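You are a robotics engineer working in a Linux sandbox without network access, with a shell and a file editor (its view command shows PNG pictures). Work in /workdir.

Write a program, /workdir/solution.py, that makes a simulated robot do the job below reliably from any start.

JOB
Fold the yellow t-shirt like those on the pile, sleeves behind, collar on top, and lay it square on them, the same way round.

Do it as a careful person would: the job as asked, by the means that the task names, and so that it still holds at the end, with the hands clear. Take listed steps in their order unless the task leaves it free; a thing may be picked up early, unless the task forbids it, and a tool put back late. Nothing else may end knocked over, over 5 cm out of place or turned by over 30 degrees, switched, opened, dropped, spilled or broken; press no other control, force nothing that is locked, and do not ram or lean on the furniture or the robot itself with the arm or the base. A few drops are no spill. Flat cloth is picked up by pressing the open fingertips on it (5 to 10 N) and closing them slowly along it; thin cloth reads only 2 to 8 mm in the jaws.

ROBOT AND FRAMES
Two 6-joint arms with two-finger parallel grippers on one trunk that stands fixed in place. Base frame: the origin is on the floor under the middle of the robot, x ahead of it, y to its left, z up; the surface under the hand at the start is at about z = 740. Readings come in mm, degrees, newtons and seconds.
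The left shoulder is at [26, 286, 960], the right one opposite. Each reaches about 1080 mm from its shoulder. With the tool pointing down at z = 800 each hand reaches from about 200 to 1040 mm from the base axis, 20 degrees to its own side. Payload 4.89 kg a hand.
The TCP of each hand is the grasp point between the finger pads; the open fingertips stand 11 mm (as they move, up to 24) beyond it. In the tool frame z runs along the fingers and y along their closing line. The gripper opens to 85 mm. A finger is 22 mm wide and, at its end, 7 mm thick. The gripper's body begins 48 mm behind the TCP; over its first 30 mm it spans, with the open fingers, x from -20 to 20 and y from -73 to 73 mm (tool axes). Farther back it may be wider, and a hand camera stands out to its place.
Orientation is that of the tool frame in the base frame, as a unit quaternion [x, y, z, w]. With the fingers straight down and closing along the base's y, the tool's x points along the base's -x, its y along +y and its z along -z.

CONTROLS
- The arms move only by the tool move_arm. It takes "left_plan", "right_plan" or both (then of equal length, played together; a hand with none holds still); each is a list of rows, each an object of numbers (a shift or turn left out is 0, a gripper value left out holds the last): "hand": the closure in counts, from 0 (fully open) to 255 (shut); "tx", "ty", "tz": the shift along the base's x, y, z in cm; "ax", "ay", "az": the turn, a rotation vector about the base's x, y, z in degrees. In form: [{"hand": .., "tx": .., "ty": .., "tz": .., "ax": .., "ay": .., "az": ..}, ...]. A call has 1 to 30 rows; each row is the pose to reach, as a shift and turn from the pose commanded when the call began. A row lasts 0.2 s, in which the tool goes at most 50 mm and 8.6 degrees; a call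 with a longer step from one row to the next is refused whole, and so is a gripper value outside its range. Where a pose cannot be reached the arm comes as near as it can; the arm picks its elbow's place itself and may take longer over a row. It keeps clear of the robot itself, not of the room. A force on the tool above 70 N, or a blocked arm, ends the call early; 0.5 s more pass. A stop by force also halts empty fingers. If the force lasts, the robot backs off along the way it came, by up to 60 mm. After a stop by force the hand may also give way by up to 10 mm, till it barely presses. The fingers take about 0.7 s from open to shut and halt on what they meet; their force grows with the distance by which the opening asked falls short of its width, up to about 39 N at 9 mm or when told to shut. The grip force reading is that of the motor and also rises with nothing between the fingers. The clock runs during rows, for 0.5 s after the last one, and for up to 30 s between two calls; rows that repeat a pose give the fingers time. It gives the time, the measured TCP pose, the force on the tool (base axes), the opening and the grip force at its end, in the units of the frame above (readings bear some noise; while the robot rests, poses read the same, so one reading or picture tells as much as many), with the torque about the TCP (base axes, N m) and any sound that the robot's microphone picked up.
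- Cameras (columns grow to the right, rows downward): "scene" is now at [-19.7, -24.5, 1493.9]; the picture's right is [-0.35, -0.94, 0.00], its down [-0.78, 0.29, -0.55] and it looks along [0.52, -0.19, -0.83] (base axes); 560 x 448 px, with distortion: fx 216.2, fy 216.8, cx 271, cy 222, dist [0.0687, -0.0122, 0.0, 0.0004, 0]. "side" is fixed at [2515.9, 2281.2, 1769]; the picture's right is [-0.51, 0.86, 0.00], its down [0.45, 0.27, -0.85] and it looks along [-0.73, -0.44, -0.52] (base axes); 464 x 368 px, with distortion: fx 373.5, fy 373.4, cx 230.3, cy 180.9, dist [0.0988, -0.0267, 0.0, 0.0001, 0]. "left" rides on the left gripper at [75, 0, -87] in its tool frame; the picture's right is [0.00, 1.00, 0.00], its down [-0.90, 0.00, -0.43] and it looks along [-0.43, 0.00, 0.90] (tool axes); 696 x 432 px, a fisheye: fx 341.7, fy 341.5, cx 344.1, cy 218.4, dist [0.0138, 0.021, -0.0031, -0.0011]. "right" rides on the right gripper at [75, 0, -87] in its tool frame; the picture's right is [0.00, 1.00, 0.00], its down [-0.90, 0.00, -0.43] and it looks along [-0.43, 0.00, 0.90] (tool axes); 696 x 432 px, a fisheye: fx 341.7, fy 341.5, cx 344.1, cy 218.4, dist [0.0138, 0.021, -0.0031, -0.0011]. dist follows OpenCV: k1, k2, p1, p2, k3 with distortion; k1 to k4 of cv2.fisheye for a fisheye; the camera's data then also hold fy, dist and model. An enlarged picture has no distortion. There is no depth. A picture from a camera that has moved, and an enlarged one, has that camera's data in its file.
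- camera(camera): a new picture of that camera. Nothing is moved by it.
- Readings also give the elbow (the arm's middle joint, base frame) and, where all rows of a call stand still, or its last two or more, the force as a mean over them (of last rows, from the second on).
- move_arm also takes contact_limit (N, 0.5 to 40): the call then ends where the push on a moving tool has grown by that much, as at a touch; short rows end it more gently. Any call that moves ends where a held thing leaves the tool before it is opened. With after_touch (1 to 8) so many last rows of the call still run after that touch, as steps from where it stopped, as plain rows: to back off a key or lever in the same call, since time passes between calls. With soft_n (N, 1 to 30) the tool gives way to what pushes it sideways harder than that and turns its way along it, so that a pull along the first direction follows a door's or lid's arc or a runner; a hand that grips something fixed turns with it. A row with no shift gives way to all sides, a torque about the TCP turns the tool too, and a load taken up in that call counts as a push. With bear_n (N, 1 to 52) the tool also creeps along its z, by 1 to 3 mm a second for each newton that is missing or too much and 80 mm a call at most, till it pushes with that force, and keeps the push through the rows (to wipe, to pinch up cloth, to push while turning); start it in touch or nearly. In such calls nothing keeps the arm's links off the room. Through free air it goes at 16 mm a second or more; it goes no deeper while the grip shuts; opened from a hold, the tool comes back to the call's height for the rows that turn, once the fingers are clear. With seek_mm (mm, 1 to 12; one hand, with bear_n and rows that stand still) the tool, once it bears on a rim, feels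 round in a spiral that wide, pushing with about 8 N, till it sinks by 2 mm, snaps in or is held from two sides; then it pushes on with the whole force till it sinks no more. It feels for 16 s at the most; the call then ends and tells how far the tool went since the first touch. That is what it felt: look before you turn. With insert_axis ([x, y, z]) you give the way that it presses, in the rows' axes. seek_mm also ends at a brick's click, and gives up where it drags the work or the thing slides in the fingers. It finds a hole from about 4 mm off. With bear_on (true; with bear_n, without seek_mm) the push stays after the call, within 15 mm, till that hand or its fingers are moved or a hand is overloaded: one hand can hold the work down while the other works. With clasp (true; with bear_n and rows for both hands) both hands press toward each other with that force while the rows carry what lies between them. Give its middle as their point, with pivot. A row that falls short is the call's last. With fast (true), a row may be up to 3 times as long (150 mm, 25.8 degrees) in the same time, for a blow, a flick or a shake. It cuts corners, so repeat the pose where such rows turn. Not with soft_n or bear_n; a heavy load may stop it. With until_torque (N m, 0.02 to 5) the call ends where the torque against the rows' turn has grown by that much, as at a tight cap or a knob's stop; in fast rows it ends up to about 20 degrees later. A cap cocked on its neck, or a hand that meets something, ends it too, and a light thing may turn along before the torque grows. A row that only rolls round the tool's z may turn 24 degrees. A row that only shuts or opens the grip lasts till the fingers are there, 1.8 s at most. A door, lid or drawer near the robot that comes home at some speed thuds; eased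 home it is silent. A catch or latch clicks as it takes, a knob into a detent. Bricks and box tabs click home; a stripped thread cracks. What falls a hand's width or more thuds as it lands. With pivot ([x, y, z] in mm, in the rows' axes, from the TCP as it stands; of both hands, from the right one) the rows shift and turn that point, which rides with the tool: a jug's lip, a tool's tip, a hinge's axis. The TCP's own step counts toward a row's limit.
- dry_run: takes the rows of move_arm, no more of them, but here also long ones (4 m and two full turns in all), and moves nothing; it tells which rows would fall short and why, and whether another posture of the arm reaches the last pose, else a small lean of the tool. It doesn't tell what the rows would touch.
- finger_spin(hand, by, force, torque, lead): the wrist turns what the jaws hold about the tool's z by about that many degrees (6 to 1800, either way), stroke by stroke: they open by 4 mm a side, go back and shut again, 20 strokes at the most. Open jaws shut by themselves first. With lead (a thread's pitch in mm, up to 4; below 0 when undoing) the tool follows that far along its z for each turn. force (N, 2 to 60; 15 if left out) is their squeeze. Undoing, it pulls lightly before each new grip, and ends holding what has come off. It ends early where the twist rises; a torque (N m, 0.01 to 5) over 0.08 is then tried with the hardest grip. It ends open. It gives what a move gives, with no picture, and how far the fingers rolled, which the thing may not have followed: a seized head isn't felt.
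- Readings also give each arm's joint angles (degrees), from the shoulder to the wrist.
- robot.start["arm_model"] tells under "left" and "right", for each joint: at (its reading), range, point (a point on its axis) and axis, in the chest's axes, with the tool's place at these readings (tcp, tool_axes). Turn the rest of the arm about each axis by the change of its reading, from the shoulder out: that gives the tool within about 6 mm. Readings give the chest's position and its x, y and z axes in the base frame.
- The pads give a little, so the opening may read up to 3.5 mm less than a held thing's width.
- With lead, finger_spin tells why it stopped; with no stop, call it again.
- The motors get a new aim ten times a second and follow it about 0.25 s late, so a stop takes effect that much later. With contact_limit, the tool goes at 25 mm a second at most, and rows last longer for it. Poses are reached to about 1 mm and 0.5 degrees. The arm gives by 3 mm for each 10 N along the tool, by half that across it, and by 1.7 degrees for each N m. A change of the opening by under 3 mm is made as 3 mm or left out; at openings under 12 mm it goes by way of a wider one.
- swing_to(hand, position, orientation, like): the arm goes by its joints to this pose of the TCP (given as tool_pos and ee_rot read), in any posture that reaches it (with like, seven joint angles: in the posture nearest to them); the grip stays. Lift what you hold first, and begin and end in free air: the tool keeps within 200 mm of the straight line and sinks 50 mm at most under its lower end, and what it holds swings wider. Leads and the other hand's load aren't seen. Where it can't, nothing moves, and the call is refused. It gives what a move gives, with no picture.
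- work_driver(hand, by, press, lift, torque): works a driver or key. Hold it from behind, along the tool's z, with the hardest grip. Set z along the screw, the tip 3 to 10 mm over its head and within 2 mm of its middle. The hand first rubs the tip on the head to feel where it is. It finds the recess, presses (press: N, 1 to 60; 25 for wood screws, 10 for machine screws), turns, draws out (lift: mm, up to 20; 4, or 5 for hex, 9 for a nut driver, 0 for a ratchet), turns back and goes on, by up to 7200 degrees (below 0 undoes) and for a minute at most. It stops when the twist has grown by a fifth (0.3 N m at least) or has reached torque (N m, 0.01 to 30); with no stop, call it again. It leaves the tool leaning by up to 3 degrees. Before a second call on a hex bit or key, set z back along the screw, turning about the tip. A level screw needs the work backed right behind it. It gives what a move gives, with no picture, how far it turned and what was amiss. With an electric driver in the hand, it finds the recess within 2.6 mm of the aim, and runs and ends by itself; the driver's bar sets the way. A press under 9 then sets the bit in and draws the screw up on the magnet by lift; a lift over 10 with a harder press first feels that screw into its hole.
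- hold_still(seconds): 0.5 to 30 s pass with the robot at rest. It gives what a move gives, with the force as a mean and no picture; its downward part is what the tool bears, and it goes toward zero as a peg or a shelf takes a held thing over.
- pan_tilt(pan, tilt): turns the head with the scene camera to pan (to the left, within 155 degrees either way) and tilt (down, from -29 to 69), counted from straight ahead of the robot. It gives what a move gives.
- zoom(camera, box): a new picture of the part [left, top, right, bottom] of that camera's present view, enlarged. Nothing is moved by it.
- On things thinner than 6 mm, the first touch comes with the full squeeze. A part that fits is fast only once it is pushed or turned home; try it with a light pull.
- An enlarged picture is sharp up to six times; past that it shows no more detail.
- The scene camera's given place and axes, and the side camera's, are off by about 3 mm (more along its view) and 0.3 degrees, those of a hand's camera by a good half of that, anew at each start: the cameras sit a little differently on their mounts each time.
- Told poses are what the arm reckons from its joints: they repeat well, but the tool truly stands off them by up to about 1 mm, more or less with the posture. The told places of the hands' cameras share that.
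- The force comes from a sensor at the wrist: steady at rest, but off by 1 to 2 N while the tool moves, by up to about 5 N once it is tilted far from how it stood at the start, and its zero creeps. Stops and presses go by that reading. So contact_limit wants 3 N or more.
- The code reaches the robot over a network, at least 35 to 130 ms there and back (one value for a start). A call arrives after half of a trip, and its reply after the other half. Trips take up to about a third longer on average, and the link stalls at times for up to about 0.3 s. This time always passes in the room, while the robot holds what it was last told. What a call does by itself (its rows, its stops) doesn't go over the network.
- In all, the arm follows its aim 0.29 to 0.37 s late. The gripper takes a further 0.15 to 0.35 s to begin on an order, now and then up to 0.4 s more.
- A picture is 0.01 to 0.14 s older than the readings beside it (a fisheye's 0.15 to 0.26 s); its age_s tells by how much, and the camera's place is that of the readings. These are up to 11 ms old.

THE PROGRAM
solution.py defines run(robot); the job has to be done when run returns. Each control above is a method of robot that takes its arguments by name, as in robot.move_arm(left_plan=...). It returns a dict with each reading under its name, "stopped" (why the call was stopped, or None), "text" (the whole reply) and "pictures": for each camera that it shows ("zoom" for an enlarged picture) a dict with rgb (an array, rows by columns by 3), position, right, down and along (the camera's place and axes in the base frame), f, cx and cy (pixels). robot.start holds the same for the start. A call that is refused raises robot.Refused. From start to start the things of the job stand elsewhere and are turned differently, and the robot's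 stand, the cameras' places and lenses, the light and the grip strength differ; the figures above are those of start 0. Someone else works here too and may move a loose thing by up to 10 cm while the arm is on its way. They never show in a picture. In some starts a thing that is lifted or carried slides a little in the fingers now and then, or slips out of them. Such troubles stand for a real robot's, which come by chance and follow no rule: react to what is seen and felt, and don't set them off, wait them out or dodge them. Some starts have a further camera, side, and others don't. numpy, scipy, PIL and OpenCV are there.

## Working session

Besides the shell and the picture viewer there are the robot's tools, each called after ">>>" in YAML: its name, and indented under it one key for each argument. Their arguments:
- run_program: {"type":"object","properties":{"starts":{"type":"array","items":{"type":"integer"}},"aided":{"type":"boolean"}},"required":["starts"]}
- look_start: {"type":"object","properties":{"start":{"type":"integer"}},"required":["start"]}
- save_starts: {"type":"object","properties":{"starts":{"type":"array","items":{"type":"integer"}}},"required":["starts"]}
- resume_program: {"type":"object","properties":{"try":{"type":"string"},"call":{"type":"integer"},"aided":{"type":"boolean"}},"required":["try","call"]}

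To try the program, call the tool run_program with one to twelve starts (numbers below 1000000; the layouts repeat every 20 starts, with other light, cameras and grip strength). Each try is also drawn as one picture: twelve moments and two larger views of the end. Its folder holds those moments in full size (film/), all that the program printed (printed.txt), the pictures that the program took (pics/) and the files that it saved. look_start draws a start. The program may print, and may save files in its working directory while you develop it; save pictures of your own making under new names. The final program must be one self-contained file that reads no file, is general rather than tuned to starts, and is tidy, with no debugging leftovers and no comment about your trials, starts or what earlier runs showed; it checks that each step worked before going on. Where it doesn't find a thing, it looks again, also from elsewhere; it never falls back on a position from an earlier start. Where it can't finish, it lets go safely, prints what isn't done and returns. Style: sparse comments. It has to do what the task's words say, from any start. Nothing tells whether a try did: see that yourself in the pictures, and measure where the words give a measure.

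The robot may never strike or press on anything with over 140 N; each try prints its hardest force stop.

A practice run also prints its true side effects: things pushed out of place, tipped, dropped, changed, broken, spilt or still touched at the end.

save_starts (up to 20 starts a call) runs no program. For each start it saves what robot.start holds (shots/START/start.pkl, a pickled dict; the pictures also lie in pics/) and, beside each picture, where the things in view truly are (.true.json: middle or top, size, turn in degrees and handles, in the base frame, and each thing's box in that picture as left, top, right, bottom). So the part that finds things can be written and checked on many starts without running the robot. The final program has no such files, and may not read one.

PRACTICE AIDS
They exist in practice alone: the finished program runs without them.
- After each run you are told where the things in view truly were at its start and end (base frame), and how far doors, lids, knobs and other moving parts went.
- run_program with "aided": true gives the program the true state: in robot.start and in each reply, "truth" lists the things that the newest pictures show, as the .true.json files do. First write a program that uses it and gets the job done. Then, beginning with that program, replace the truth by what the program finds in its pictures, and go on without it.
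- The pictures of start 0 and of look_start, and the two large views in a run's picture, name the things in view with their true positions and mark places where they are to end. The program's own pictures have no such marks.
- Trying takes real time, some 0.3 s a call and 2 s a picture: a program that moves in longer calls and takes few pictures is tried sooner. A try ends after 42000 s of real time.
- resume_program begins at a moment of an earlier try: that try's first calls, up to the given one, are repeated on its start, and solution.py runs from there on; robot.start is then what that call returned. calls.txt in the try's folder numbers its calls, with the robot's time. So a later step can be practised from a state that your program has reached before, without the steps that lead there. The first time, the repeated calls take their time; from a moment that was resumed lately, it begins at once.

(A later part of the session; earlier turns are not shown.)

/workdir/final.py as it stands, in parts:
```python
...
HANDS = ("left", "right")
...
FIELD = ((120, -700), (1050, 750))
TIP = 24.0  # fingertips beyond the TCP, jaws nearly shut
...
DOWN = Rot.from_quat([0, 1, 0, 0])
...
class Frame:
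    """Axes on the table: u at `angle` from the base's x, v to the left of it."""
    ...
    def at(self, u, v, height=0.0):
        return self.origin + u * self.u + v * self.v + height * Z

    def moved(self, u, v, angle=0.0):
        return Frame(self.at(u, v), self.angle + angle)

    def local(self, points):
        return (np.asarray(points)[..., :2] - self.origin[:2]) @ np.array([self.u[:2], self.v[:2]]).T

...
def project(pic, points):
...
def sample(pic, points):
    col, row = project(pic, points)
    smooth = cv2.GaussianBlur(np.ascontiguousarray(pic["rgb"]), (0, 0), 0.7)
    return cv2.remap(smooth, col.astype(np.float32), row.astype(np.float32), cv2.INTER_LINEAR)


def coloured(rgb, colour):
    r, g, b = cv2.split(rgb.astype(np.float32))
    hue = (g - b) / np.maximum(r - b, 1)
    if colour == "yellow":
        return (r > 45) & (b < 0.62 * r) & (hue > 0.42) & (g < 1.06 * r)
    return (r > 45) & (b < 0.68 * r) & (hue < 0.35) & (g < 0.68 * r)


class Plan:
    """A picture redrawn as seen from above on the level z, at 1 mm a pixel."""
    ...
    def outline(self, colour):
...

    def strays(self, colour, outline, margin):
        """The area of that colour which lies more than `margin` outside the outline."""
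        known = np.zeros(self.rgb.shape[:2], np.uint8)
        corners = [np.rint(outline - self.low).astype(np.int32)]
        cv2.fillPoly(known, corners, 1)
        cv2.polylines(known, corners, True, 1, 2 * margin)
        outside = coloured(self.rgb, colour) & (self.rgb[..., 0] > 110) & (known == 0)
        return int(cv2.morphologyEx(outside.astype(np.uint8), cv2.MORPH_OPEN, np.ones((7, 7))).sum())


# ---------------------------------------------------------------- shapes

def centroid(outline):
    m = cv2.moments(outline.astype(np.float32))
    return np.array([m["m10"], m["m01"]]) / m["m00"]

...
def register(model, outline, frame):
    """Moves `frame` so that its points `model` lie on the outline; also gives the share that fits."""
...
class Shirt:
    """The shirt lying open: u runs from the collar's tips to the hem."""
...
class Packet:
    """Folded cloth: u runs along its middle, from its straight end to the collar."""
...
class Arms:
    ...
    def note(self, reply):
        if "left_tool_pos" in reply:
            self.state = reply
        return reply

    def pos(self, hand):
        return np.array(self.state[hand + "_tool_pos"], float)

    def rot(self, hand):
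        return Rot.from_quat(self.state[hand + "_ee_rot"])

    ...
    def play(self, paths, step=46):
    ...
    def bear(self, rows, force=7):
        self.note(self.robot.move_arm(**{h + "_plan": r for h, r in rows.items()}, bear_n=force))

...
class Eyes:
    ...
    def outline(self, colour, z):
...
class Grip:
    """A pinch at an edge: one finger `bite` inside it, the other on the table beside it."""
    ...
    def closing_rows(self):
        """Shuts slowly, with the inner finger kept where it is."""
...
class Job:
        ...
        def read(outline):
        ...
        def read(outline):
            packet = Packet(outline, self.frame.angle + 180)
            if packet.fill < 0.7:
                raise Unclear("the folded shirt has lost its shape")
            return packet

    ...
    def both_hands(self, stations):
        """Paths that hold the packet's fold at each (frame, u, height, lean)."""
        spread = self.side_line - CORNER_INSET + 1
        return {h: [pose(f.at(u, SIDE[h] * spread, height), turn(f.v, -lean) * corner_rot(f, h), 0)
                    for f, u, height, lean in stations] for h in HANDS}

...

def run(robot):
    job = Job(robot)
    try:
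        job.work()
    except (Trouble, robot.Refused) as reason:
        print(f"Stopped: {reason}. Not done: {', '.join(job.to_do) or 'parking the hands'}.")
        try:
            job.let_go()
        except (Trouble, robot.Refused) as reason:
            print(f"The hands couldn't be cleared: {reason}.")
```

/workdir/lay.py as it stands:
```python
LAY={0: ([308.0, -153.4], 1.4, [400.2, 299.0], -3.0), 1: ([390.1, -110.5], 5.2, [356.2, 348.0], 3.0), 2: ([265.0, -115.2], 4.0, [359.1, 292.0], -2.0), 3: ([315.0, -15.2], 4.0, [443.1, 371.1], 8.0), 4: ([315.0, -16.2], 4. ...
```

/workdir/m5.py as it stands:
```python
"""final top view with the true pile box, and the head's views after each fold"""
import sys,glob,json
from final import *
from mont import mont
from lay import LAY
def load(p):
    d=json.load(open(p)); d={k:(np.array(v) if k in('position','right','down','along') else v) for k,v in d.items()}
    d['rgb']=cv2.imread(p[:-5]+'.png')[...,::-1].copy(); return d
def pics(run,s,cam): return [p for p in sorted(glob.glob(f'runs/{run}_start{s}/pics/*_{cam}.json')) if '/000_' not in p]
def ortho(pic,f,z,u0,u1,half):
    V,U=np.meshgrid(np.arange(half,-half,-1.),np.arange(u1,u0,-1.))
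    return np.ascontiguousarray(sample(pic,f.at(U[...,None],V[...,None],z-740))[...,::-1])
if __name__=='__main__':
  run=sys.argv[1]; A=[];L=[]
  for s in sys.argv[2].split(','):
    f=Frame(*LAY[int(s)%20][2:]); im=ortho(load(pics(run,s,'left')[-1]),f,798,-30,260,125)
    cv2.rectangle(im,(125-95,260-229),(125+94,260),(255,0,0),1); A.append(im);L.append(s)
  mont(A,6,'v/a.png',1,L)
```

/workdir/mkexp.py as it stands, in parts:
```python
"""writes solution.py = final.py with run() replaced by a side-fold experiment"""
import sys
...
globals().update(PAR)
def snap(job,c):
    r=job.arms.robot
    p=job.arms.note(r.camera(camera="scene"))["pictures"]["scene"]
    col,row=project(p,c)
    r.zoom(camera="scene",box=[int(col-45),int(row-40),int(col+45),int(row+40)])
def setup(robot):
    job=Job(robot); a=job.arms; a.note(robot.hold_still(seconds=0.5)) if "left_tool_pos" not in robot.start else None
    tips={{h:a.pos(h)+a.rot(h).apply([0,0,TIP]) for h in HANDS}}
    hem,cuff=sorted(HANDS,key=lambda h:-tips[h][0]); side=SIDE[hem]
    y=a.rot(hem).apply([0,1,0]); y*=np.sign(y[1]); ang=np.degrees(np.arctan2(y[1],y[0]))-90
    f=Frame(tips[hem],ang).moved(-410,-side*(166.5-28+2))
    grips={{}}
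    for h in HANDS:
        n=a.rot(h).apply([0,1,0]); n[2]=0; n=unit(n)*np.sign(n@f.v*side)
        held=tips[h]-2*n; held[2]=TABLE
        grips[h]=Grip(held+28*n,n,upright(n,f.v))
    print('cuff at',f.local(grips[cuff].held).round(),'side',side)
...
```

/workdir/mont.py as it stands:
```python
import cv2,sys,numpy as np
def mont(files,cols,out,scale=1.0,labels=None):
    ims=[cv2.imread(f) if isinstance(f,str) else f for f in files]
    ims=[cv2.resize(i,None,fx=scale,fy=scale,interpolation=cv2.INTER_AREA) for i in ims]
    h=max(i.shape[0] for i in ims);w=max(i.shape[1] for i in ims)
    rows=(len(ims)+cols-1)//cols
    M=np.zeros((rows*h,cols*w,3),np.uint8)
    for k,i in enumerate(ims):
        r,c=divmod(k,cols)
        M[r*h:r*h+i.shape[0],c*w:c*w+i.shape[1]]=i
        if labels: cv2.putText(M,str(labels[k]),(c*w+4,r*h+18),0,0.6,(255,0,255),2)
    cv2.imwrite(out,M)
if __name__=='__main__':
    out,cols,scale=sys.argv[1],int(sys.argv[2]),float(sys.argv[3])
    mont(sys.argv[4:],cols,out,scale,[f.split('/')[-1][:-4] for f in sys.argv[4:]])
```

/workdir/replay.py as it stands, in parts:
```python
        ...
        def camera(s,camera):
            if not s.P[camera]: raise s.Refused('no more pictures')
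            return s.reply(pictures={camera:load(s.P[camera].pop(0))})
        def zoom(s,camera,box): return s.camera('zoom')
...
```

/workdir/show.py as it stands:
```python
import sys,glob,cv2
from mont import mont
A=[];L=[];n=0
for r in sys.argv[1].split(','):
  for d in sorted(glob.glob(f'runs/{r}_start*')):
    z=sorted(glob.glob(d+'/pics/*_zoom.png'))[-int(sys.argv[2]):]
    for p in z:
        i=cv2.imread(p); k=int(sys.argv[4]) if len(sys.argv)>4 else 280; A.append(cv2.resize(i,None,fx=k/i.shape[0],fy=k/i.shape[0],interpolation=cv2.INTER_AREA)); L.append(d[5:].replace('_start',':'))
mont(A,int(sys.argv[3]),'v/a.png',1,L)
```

View /workdir/v/a.png

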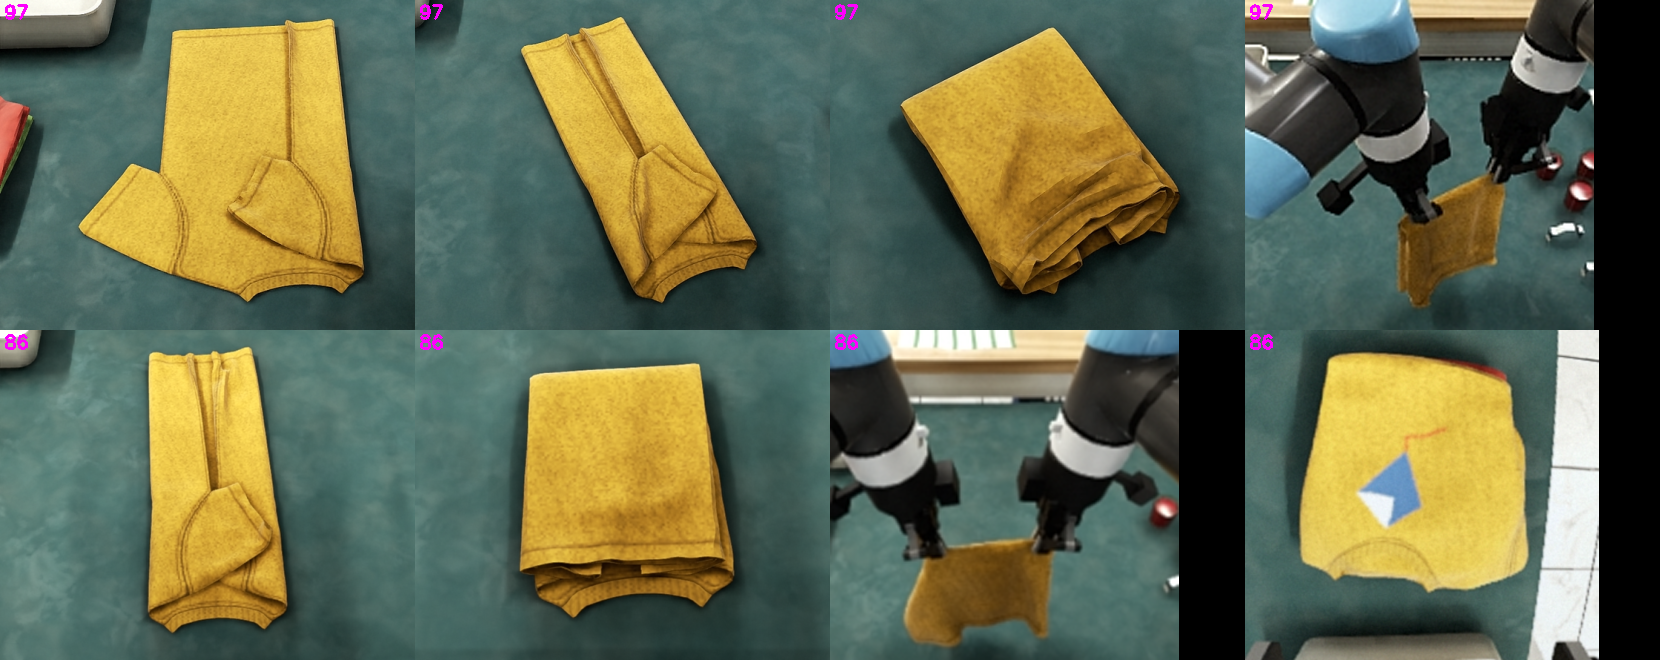

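```bash
cd /workdir && cat > m8.py <<'E'
from m5 import *
A=[];L=[]
for run,ss in [a.split(':') for a in sys.argv[1:]]:
  for s in ss.split(','):
    S=pics(run,s,'scene'); Zs=pics(run,s,'zoom')
    pk=Packet(Plan(load(Zs[-1]),749,*FIELD).outline('yellow'),180+LAY[int(s)%20][1]+(22 if s=='97' else 0)); f=pk.frame.moved(pk.length,0,180)
    hang=pk.length-30; clear=hang+42+35
    v,drop=np.meshgrid(np.arange(130.,-130,-1),np.arange(-20.,240))
    im=np.ascontiguousarray(sample(load(S[-1]),f.at(0.2*hang+12,v[...,None],clear-drop[...,None]))[...,::-1])
    pf=Frame(*LAY[int(s)%20][2:]); fin=coloured(ortho(load(pics(run,s,'left')[-1]),pf,798,-30,260,150)[...,::-1],'yellow')
    A.append(im); L.append(f'{s} w{np.ptp(np.where(fin.any(0))[0])}')
o=np.argsort([int(l.split('w')[1]) for l in L]); mont([A[i] for i in o],9,'v/a.png',.75,[L[i] for i in o])
E
python3 m8.py 014:42,45,46,48,50,51,53,55,56,57,58,59 015:60,61,63,64,67,69,70,72,73,74,76,77 027:81,82,85,86,88,89,91,95,96,97,98
```

```text
(no output)
```

View /workdir/v/a.png

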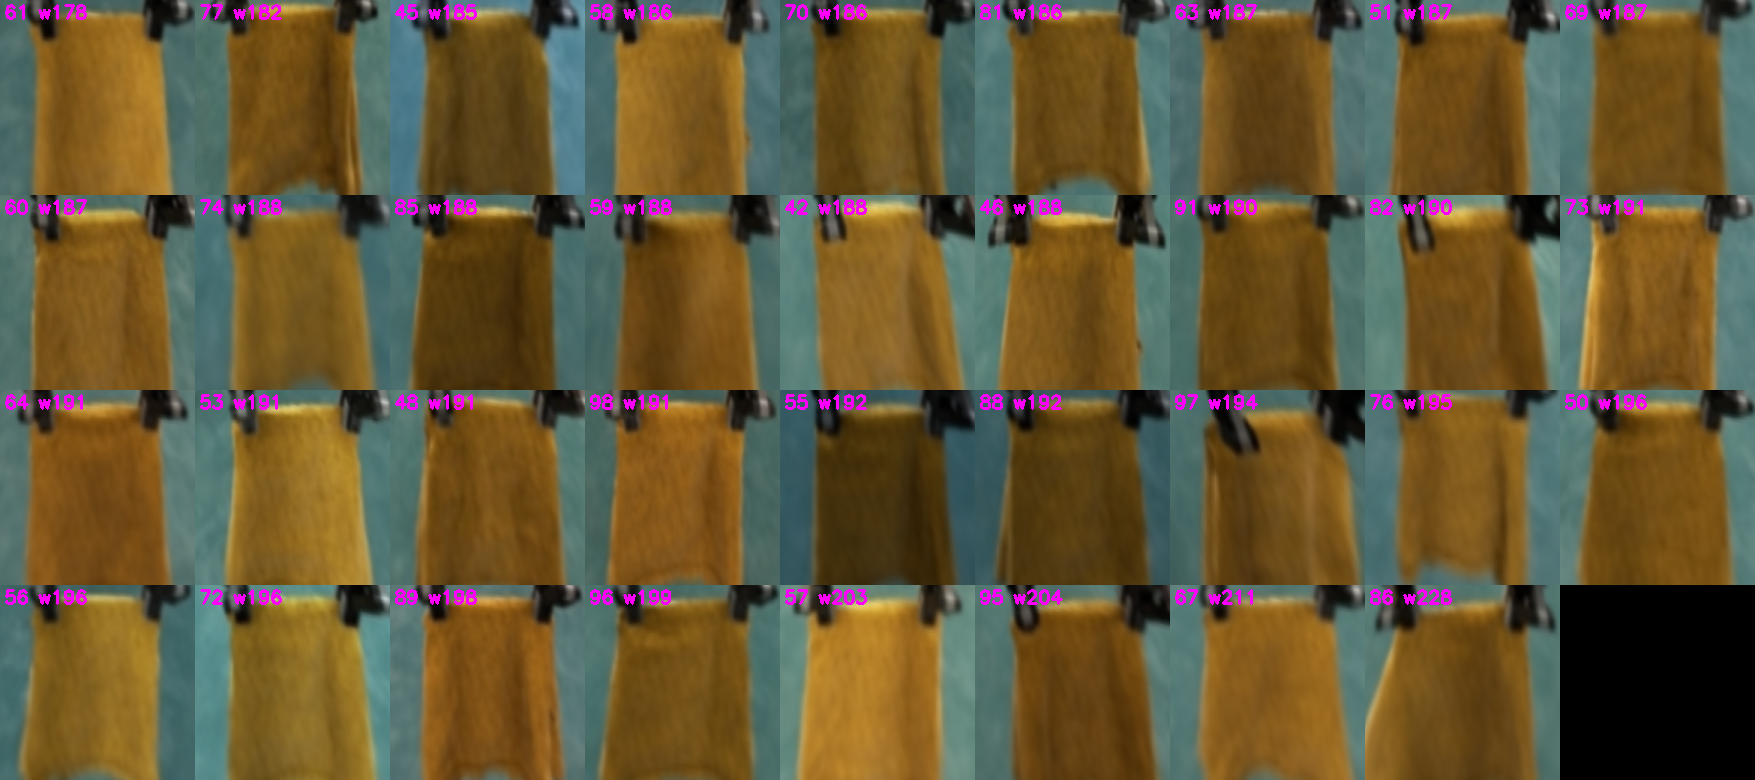

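```bash
cd /workdir && sed -n 92,103p runs/027_start86/calls.txt | tr '\n' ';'; cat >> mkexp.py <<'E'
def lift(body):
    s=open('final.py').read(); s=s[:s.index('def run(robot):')]
    s+='''
def snap(job,c):
    r=job.arms.robot
    p=job.arms.note(r.camera(camera="scene"))["pictures"]["scene"]
    col,row=project(p,c)
    r.zoom(camera="scene",box=[int(col-60),int(row-55),int(col+60),int(row+55)])
    print({h:job.arms.state[h+"_grip_width"] for h in HANDS})
def run(robot):
    job=Job(robot); a=job.arms
    L,R=(a.pos(h)+a.rot(h).apply([0,0,TIP]) for h in HANDS)
    hang=HANG; f=Frame((L+R)/2,np.degrees(np.arctan2(*(L-R)[1::-1]))-90).moved(-hang-2,0)
    class P: width=177
    job.pile=P; job.pile_height=42; clear=hang+42+35; c=f.at(100,0,110)
    lift=[(f, hang * (1 - 0.8 * t), hang * t + 25 * min(1, 3 * t), 0) for t in np.arange(1, 9) / 8]
    lift=job.both_hands([(f, hang, 12, 0), *lift, (f, 0.2 * hang, clear, 0)])
'''+body
    open('solution.py','w').write(s)
E
python3 -c "
from mkexp import *
lift('''
    snap(job,c)
    for i,j in((0,3),(3,6),(6,8),(8,10)):
        a.play({h:p[i:j] for h,p in lift.items()}); snap(job,c)
    robot.zoom(camera='left',box=[100,0,600,400])
HANG=210
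''')"
```

```text
92 98.0 s camera;93 98.4 s zoom;94 98.5 s dry_run;95 102.0 s move_arm;96 102.0 s camera;97 103.4 s hold_still;98 103.5 s camera;99 103.6 s camera;100 104.9 s move_arm;101 106.2 s move_arm;102 108.3 s move_arm;103 111.2 s move_arm;
```

>>> resume_program:
  try: "027_start86"
  call: 102

```text
start 86: the program ran to its end; ended at 114 s after 15 calls; force stops 0; side effects: child tee is still touched; picture: runs/028_start86/film.png
truly, at the start (base frame, mm): yellow t-shirt middle [487.0, 15.0, 742.0], its own corners (two of the hem, then the upper outer ends) [[707.0, 196.0, 742.0], [729.0, -137.0, 742.0], [389.0, -245.0, 743.0], [356.0, 259.0, 743.0]], the middle of its top edge [285.0, 2.0, 742.0], 100% lying open; jam jar middle [543.0, -359.0, 773.0], turned -90.0 degrees; folded t-shirt middle [484.0, 438.0, 771.0], turned -94.0 degrees; washing basket middle [790.0, 415.0, 777.0], turned -88.0 degrees; jam jar middle [543.0, -445.0, 773.0], turned -90.0 degrees; folded t-shirt middle [494.0, 437.0, 750.0], turned -97.0 degrees; jam jar middle [464.0, -402.0, 773.0], turned -90.0 degrees; jam jar middle [543.0, -531.0, 773.0], turned -90.0 degrees; jam jar middle [464.0, -488.0, 773.0], turned -90.0 degrees; jar clip middle [388.0, -364.0, 760.0], turned -84.0 degrees; jar clip middle [388.0, -460.0, 760.0], turned -94.0 degrees
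truly, at the end (base frame, mm): yellow t-shirt middle [288.0, -24.0, 935.0], its own corners (two of the hem, then the upper outer ends) [[285.0, 65.0, 880.0], [268.0, -40.0, 850.0], [282.0, 18.0, 885.0], [278.0, -74.0, 873.0]], the middle of its top edge [309.0, -57.0, 801.0], 9% lying open; jar clip middle [388.0, -364.0, 760.0], turned -84.0 degrees; jar clip middle [309.0, -412.0, 760.0], turned -97.0 degrees
{'left': 5.5, 'right': 6.0}
{'left': 4.8, 'right': 6.0}
{'left': 4.8, 'right': 6.0}
{'left': 4.8, 'right': 6.0}
{'left': 4.8, 'right': 6.0}
```

```bash
cd /workdir; cp final.py solution.py; python3 show.py 028 6 3 400
```

```text
(no output)
```

View /workdir/v/a.png

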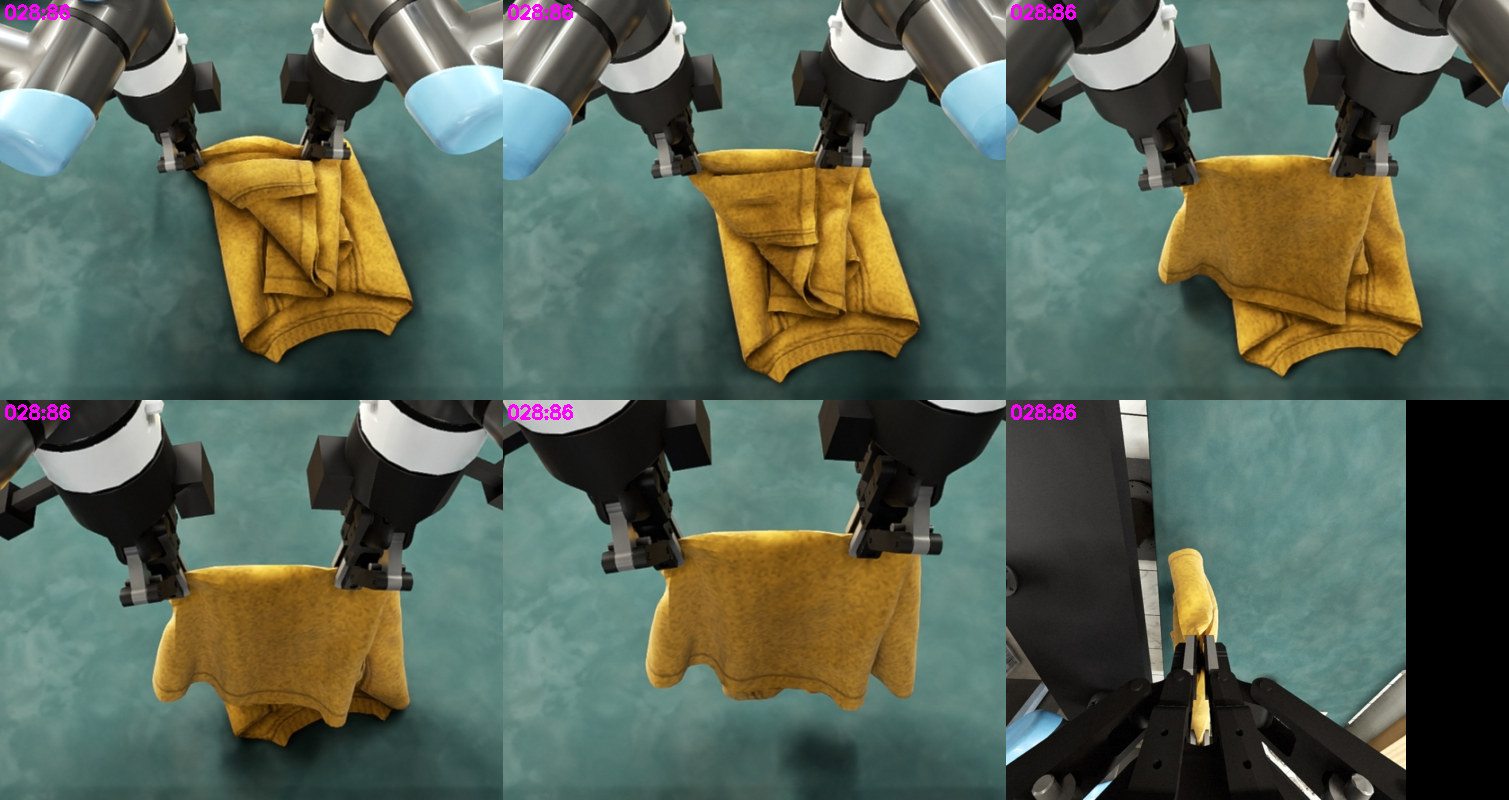

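```bash
cd /workdir && python3 - <<'E'
import cv2
from mont import mont
def c(p,b=None,h=400):
    i=cv2.imread(p)
    if b: i=i[b[1]:b[3],b[0]:b[2]]
    return cv2.resize(i,None,fx=h/i.shape[0],fy=h/i.shape[0],interpolation=cv2.INTER_CUBIC)
b='runs/027_start86/'
A=[c(b+'pics/106_scene.png',(190,130,370,320)),c(b+'pics/108_left.png',(100,0,600,400)),c(b+'pics/109_right.png',(100,0,600,400))]
mont(A,3,'v/a.png',1,['86']*3)
E
```

```text
(no output)
```

View /workdir/v/a.png

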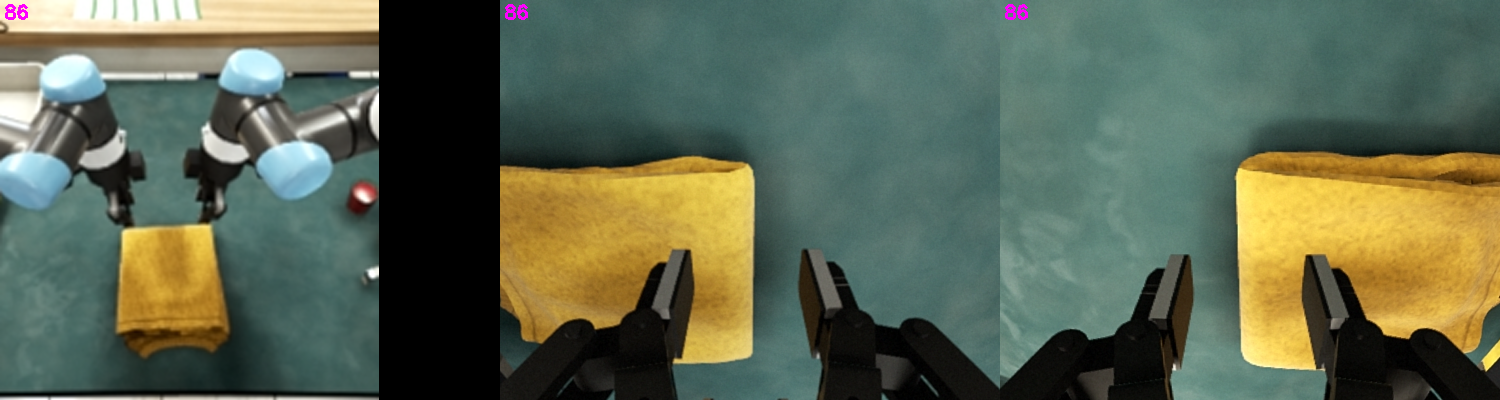

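```bash
cd /workdir && python3 -c "
from mkexp import *
lift('''
    print(L.round(1),R.round(1),a.state['left_force'],a.state['right_force'])
    c=f.at(100,0,20); snap(job,c)
    g=Grip((0,0,0),f.u,DOWN,30,7)
    a.bear({h:g.closing_rows() for h in HANDS}); snap(job,c)
    print([a.pos(h).round(1) for h in HANDS],a.state['left_force'],a.state['right_force'])
HANG=230
''')"
```

```text
(no output)
```

>>> resume_program:
  try: "027_start86"
  call: 101

```text
start 86: the program ran to its end; ended at 107 s after 5 calls; force stops 0; side effects: child tee is still touched; picture: runs/029_start86/film.png
truly, at the start (base frame, mm): yellow t-shirt middle [487.0, 15.0, 742.0], its own corners (two of the hem, then the upper outer ends) [[707.0, 196.0, 742.0], [729.0, -137.0, 742.0], [389.0, -245.0, 743.0], [356.0, 259.0, 743.0]], the middle of its top edge [285.0, 2.0, 742.0], 100% lying open; jam jar middle [543.0, -359.0, 773.0], turned -90.0 degrees; folded t-shirt middle [484.0, 438.0, 771.0], turned -94.0 degrees; washing basket middle [790.0, 415.0, 777.0], turned -88.0 degrees; jam jar middle [543.0, -445.0, 773.0], turned -90.0 degrees; folded t-shirt middle [494.0, 437.0, 750.0], turned -97.0 degrees; jam jar middle [464.0, -402.0, 773.0], turned -90.0 degrees; jam jar middle [543.0, -531.0, 773.0], turned -90.0 degrees; jam jar middle [464.0, -488.0, 773.0], turned -90.0 degrees; jar clip middle [388.0, -364.0, 760.0], turned -84.0 degrees; jar clip middle [388.0, -460.0, 760.0], turned -94.0 degrees
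truly, at the end (base frame, mm): yellow t-shirt middle [396.0, -26.0, 752.0], its own corners (two of the hem, then the upper outer ends) [[407.0, -52.0, 780.0], [306.0, -11.0, 751.0], [345.0, 27.0, 754.0], [357.0, -65.0, 762.0]], the middle of its top edge [271.0, -61.0, 742.0], 25% lying open; jam jar middle [543.0, -359.0, 773.0], turned -90.0 degrees; jar clip middle [388.0, -364.0, 760.0], turned -84.0 degrees; jam jar middle [464.0, -402.0, 773.0], turned -90.0 degrees; folded t-shirt middle [484.0, 438.0, 771.0], turned -94.0 degrees; folded t-shirt middle [494.0, 437.0, 750.0], turned -97.0 degrees; jar clip middle [309.0, -412.0, 760.0], turned -97.0 degrees; jam jar middle [543.0, -445.0, 773.0], turned -90.0 degrees; jar clip middle [388.0, -460.0, 760.0], turned -94.0 degrees; jam jar middle [464.0, -488.0, 773.0], turned -90.0 degrees
[474.5  74.7 746.2] [482.7 -49.9 748. ] [-0.3, 0.9, 1.2] [-0.5, -0.8, 4.8]
{'left': 42.0, 'right': 43.2}
{'left': 5.5, 'right': 6.5}
[array([455.4,  76.4, 768.2]), array([463.7, -55.4, 773.4])] [-0.3, 0.6, 7.0] [2.0, -0.5, 7.4]
```

```bash
cd /workdir; cp final.py solution.py; python3 show.py 029 2 3 400
```

```text
(no output)
```

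View /workdir/v/a.png

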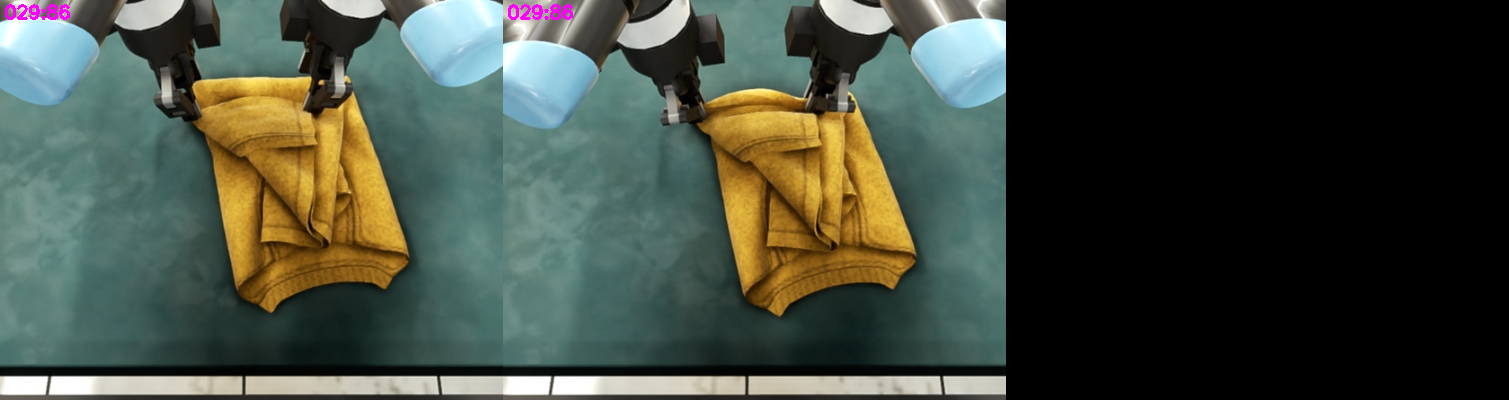

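```bash
cd /workdir && python3 -c "
from mkexp import *
lift('''
    P={h:[(a.pos(h)-4*f.u+(z-58)*Z,a.rot(h),42.5) for z in (35,12,2)] for h in HANDS}
    c=f.at(100,0,20)
    a.play(P); snap(job,c); print([a.pos(h).round(1) for h in HANDS],a.state['left_force'],a.state['right_force'])
    a.bear({h: [{'tz': 0.0}] * 3 for h in HANDS}); snap(job,c)
    print([a.pos(h).round(1) for h in HANDS],a.state['left_force'],a.state['right_force'])
HANG=230
''')"
```

```text
(no output)
```

>>> resume_program:
  try: "027_start86"
  call: 99

```text
start 86: the program ran to its end; ended at 105 s after 6 calls; force stops 0; side effects: child tee is still touched; picture: runs/030_start86/film.png
truly, at the start (base frame, mm): yellow t-shirt middle [487.0, 15.0, 742.0], its own corners (two of the hem, then the upper outer ends) [[707.0, 196.0, 742.0], [729.0, -137.0, 742.0], [389.0, -245.0, 743.0], [356.0, 259.0, 743.0]], the middle of its top edge [285.0, 2.0, 742.0], 100% lying open; jam jar middle [543.0, -359.0, 773.0], turned -90.0 degrees; folded t-shirt middle [484.0, 438.0, 771.0], turned -94.0 degrees; washing basket middle [790.0, 415.0, 777.0], turned -88.0 degrees; jam jar middle [543.0, -445.0, 773.0], turned -90.0 degrees; folded t-shirt middle [494.0, 437.0, 750.0], turned -97.0 degrees; jam jar middle [464.0, -402.0, 773.0], turned -90.0 degrees; jam jar middle [543.0, -531.0, 773.0], turned -90.0 degrees; jam jar middle [464.0, -488.0, 773.0], turned -90.0 degrees; jar clip middle [388.0, -364.0, 760.0], turned -84.0 degrees; jar clip middle [388.0, -460.0, 760.0], turned -94.0 degrees
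truly, at the end (base frame, mm): yellow t-shirt middle [402.0, -25.0, 752.0], its own corners (two of the hem, then the upper outer ends) [[408.0, -50.0, 779.0], [310.0, -8.0, 751.0], [350.0, 29.0, 754.0], [359.0, -63.0, 761.0]], the middle of its top edge [273.0, -56.0, 742.0], 27% lying open; jam jar middle [543.0, -359.0, 773.0], turned -90.0 degrees; jar clip middle [388.0, -364.0, 760.0], turned -84.0 degrees; jam jar middle [464.0, -402.0, 773.0], turned -90.0 degrees; folded t-shirt middle [484.0, 438.0, 771.0], turned -94.0 degrees; folded t-shirt middle [494.0, 437.0, 750.0], turned -97.0 degrees; jam jar middle [543.0, -445.0, 773.0], turned -90.0 degrees; jar clip middle [309.0, -412.0, 760.0], turned -97.0 degrees; jar clip middle [388.0, -460.0, 760.0], turned -94.0 degrees; jam jar middle [464.0, -488.0, 773.0], turned -90.0 degrees
{'left': 42.0, 'right': 42.8}
[array([474.3,  80.4, 775. ]), array([482.5, -54.8, 772.7])] [0.0, 0.7, 0.3] [-0.3, 0.2, 2.3]
{'left': 42.0, 'right': 43.2}
[array([474.2,  79.7, 769. ]), array([482.7, -54.8, 771.5])] [0.1, 0.8, 1.0] [-0.8, 0.4, 4.6]
```

```bash
cd /workdir && python3 -c "
from mkexp import *
lift('''
    P={h:[(a.pos(h)-4*f.u+(z-58)*Z,a.rot(h),42.5) for z in (35,20,12,7,2)] for h in HANDS}
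    c=f.at(100,0,20)
    for i in range(5):
        a.play({h:p[i:i+1] for h,p in P.items()}); snap(job,c) if i else 0
    a.bear({h: [{'tz': 0.0}] * 3 for h in HANDS}); snap(job,c)
HANG=230
''')"
```

```text
(no output)
```

>>> resume_program:
  try: "027_start86"
  call: 99

```text
start 86: the program ran to its end; ended at 108 s after 16 calls; force stops 0; side effects: child tee is still touched; picture: runs/031_start86/film.png
truly, at the start (base frame, mm): yellow t-shirt middle [487.0, 15.0, 742.0], its own corners (two of the hem, then the upper outer ends) [[707.0, 196.0, 742.0], [729.0, -137.0, 742.0], [389.0, -245.0, 743.0], [356.0, 259.0, 743.0]], the middle of its top edge [285.0, 2.0, 742.0], 100% lying open; jam jar middle [543.0, -359.0, 773.0], turned -90.0 degrees; folded t-shirt middle [484.0, 438.0, 771.0], turned -94.0 degrees; washing basket middle [790.0, 415.0, 777.0], turned -88.0 degrees; jam jar middle [543.0, -445.0, 773.0], turned -90.0 degrees; folded t-shirt middle [494.0, 437.0, 750.0], turned -97.0 degrees; jam jar middle [464.0, -402.0, 773.0], turned -90.0 degrees; jam jar middle [543.0, -531.0, 773.0], turned -90.0 degrees; jam jar middle [464.0, -488.0, 773.0], turned -90.0 degrees; jar clip middle [388.0, -364.0, 760.0], turned -84.0 degrees; jar clip middle [388.0, -460.0, 760.0], turned -94.0 degrees
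truly, at the end (base frame, mm): yellow t-shirt middle [401.0, -25.0, 752.0], its own corners (two of the hem, then the upper outer ends) [[408.0, -51.0, 779.0], [310.0, -8.0, 751.0], [350.0, 29.0, 754.0], [359.0, -63.0, 761.0]], the middle of its top edge [273.0, -56.0, 742.0], 27% lying open; jam jar middle [543.0, -359.0, 773.0], turned -90.0 degrees; jar clip middle [388.0, -364.0, 760.0], turned -84.0 degrees; jam jar middle [464.0, -402.0, 773.0], turned -90.0 degrees; folded t-shirt middle [484.0, 438.0, 771.0], turned -94.0 degrees; folded t-shirt middle [494.0, 437.0, 750.0], turned -97.0 degrees; jam jar middle [543.0, -445.0, 773.0], turned -90.0 degrees; jar clip middle [309.0, -412.0, 760.0], turned -97.0 degrees; jar clip middle [388.0, -460.0, 760.0], turned -94.0 degrees; jam jar middle [464.0, -488.0, 773.0], turned -90.0 degrees
{'left': 42.0, 'right': 42.8}
{'left': 42.0, 'right': 42.8}
{'left': 42.0, 'right': 42.8}
{'left': 42.0, 'right': 42.8}
{'left': 42.0, 'right': 43.2}
```

```bash
cd /workdir; cp final.py solution.py; python3 show.py 030,031 5 4 330
```

```text
(no output)
```

View /workdir/v/a.png

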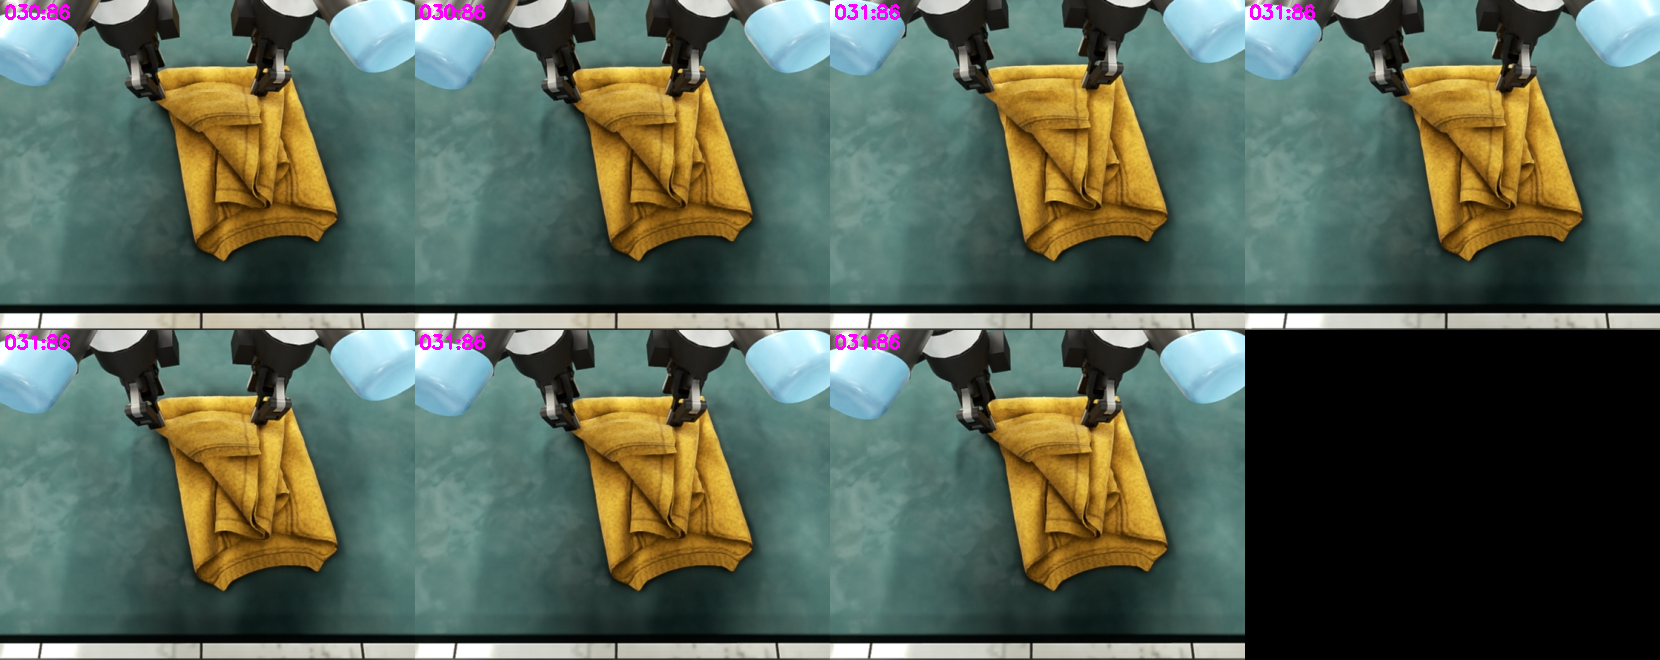

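```bash
cd /workdir && ls runs/030_start86/film runs/030_start86/pics runs/027_start86/film| tr '\n' ' '; echo; sed -n 66,86p runs/027_start86/calls.txt | tr '\n' ';'; echo; head -n 8 runs/030_start86/calls.txt | tr '\n' ';';  python3 - <<'E'
import cv2,glob
from mont import mont
A=[];L=[]
for d in('027','030'):
  for p in sorted(glob.glob(f'runs/{d}_start86/film/*.png'))[-6:]:
    A.append(cv2.resize(cv2.imread(p)[110:300,220:400],None,fx=1.6,fy=1.6,interpolation=cv2.INTER_CUBIC)); L.append(d+' '+p.split('_')[-1][:-4])
mont(A,6,'v/a.png',1,L)
E
```

```text
runs/027_start86/film: 00_0s.png 01_10s.png 02_22s.png 03_34s.png 04_42s.png 05_59s.png 06_67s.png 07_85s.png 08_96s.png 09_102s.png 10_118s.png 11_136s.png  runs/030_start86/film: 00_0s.png 01_12s.png 02_17s.png 03_31s.png 04_47s.png 05_59s.png 06_64s.png 07_78s.png 08_91s.png 09_102s.png 10_103s.png 11_105s.png  runs/030_start86/pics: 116_right.json 116_right.png 118_scene.json 118_scene.png 119_zoom.json 119_zoom.png 121_scene.json 121_scene.png 122_zoom.json 122_zoom.png 
66 68.0 s dry_run;67 71.3 s move_arm;68 71.4 s camera;69 72.7 s hold_still;70 72.8 s camera;71 72.9 s camera;72 74.2 s move_arm;73 75.5 s move_arm;74 77.6 s move_arm;75 77.6 s dry_run;76 82.4 s move_arm;77 82.5 s dry_run;78 85.5 s move_arm;79 85.5 s dry_run;80 89.8 s move_arm;81 89.9 s camera;82 90.3 s zoom;83 90.4 s camera;84 90.8 s zoom;85 92.7 s move_arm;86 93.8 s hold_still;
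1 0.1 s dry_run;2 1.4 s move_arm;3 2.5 s pan_tilt;4 2.6 s camera;5 3.0 s zoom;6 5.8 s move_arm;7 6.9 s hold_still;8 7.0 s camera;
```

View /workdir/v/a.png

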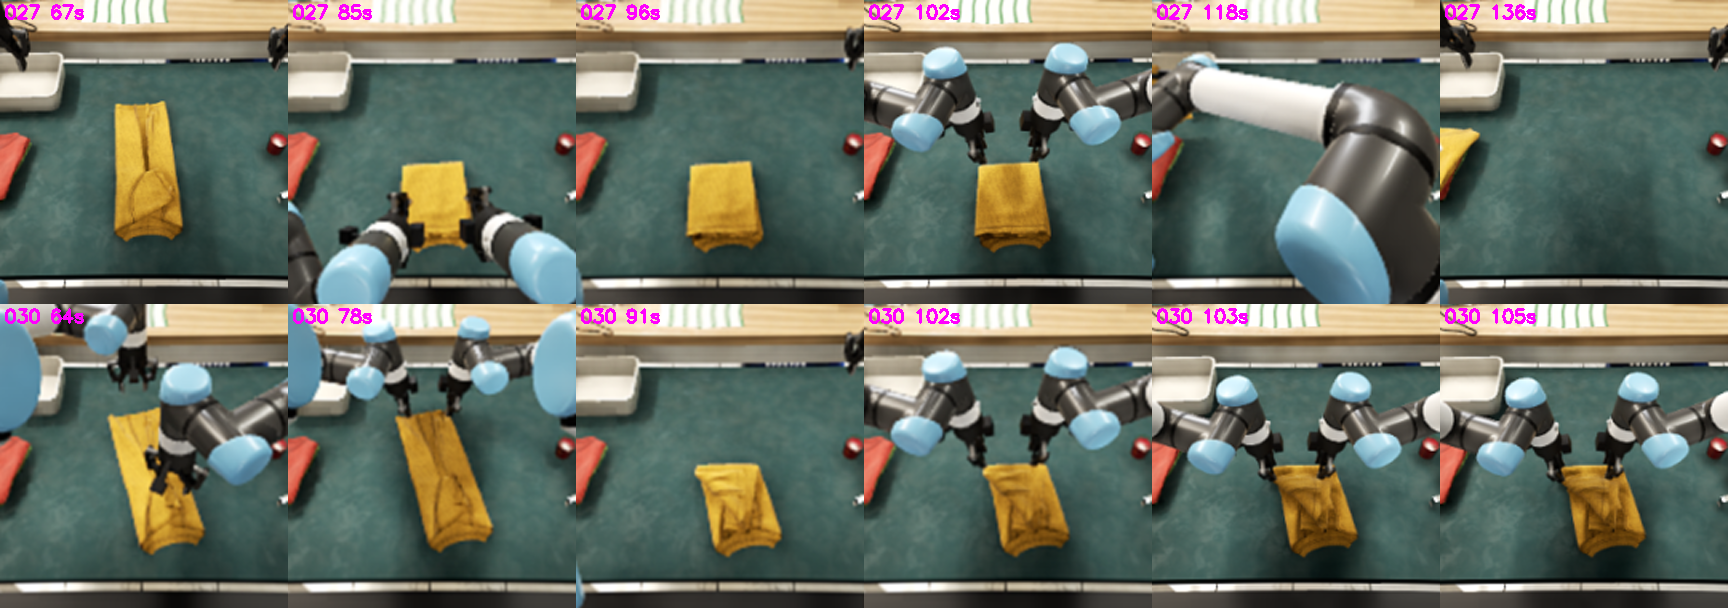

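```bash
cd /workdir && python3 - <<'E'
s=open('final.py').read()
def rep(a,b):
    global s
    assert s.count(a)==1,a
    s=s.replace(a,b)
a=s.index('    def strays(');b=s.index('\n\n# ---------------------------------------------------------------- shapes')
s=s[:a]+'''    def strays(self, colour, outline, margin):
        """The area by which the cloth that lay within the outline now goes more than `margin` beyond it."""
        known = np.zeros(self.rgb.shape[:2], np.uint8)
        corners = [np.rint(outline - self.low).astype(np.int32)]
        cv2.fillPoly(known, corners, 1)
        cv2.polylines(known, corners, True, 1, 2 * margin)
        known = known > 0
        cloth = coloured(self.rgb, colour) & (self.rgb[..., 0] > 110)
        if not np.any(cloth & known):
            return 0
        paleness = self.rgb[..., 2] / (self.rgb[..., 0] + 1.0)
        cloth &= paleness < np.median(paleness[cloth & known]) + 0.13
        parts = cv2.connectedComponents(cv2.morphologyEx(cloth.astype(np.uint8), cv2.MORPH_OPEN, np.ones((7, 7))))[1]
        return int(np.sum(np.isin(parts, parts[known & (parts > 0)]) & ~known))
'''+s[b:]
open('final.py','w').write(s)
E
cat > t13.py <<'E'
from m5 import *
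import final
RUNS={'012':'20,21,24,27,29,32,33,34,36,37,38,39','014':'42,45,46,48,50,51,53,55,56,57,58,59','015':'60,61,63,64,67,69,70,72,73,74,76,77','027':'81,82,85,86,87,88,89,91,95,96,97,98'}
num=lambda p:int(p.split('/')[-1][:3])
worst=[];moved=[];pale=[]
for run,ss in RUNS.items():
  for s in ss.split(','):
    Zs=pics(run,s,'zoom'); H={num(p) for p in pics(run,s,'right')}
    for p in pics(run,s,'scene'):
        if num(p)+1 in map(num,Zs): continue
        z=[q for q in Zs if num(q)<num(p)][-1]
        if num(p)-num(z)>12 or num(p)<15: continue
        try: o=Plan(load(z),745,*FIELD).outline('yellow')
        except Unclear: continue
        P=Plan(load(p),745,*FIELD); worst.append((P.strays('yellow',o,14),s,num(p)))
        moved.append([P.strays('yellow',o+d,14) for d in([35,0],[-35,0],[0,35],[0,-35],[70,70])])
print(len(worst),sorted(worst)[-8:]); m=np.array(moved); print((m>1200).mean(0),(m>600).mean(0))
E
python3 t13.py
cat > t14.py <<'E'
from m5 import *
RUNS={'012':'20,21,24,27,29,32,34,38,39','014':'42,45,46,48,50,51,53,55,56,57,58,59','015':'60,61,63,64,67,69,70,72,73,74,76,77','027':'81,82,85,86,88,89,91,95,96,98'}
R=[]
for run,ss in RUNS.items():
  for s in ss.split(','):
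    ok=[]
    for p in pics(run,s,'zoom'):
        z=load(p)
        try: o=Plan(z,746,*FIELD).outline('yellow'); ok.append((z,o,np.ptp(o,axis=0)))
        except Unclear: pass
    sh=Shirt(ok[0][1]); side=0
    for k,st in enumerate([[x for x in ok if 260<x[2][1]<430 and x[2][0]>400],[x for x in ok if x[2][1]<260 and x[2][0]>400]]):
        z,o,_=st[0]; c=o[o[:,0]<o[:,0].min()+25][:,1]; f=Frame((o[:,0].min(),(c.min()+c.max())/2),LAY[int(s)%20][1])
        if k==0: v=f.local(o)[:,1]; side=-1 if v.max()>-v.min() else 1
        else: side=-side
        e=sh.edge; model=e[(np.abs(e[:,1])<60)|((-side if k==0 else 0)*e[:,1]>0)][::3]; f,_=register(model,o,f)
        U,V=np.meshgrid(np.arange(112.,160),np.arange(-28.,8))
        g=sample(z,f.at(U[...,None],side*V[...,None],12 if k==0 else 17))[...,1].astype('f4'); g=cv2.GaussianBlur(g,(0,0),1.5)
        sc=np.ptp(np.percentile(g,[2,98]))/np.median(g)
        im=ortho(z,f,752,40,230,95); cv2.rectangle(im,(95-side*-28,230-112),(95-side*8,230-160),(255,0,0),1)
        R.append((sc,f'{s}.{k} {sc:.2f}',im))
R.sort(key=lambda r:-r[0]); print([round(float(r[0]),2) for r in R])
mont([r[2] for r in R[:36]],12,'v/a.png',.8,[r[1] for r in R[:36]])
E
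python3 t14.py
```

```text
197 [(2235, '38', 91), (5305, '37', 90), (7165, '32', 90), (7170, '39', 89), (7302, '27', 89), (7398, '34', 90), (11911, '20', 97), (12096, '21', 95)]
[0.77664975 0.8680203  0.97461929 0.8071066  0.98984772] [0.88832487 0.90862944 0.99492386 0.82233503 1.        ]
[1.28, 0.77, 0.68, 0.67, 0.62, 0.62, 0.59, 0.59, 0.56, 0.5, 0.49, 0.46, 0.46, 0.46, 0.45, 0.45, 0.42, 0.41, 0.39, 0.36, 0.36, 0.35, 0.32, 0.32, 0.32, 0.32, 0.31, 0.3, 0.3, 0.26, 0.26, 0.25, 0.22, 0.21, 0.21, 0.21, 0.2, 0.2, 0.19, 0.19, 0.17, 0.16, 0.16, 0.15, 0.15, 0.15, 0.14, 0.13, 0.13, 0.13, 0.12, 0.12, 0.12, 0.12, 0.12, 0.12, 0.12, 0.11, 0.11, 0.11, 0.11, 0.11, 0.1, 0.1, 0.1, 0.1, 0.1, 0.1, 0.1, 0.1, 0.09, 0.09, 0.09, 0.08, 0.08, 0.08, 0.08, 0.08, 0.08, 0.08, 0.08, 0.08, 0.08, 0.07, 0.06, 0.06]
```

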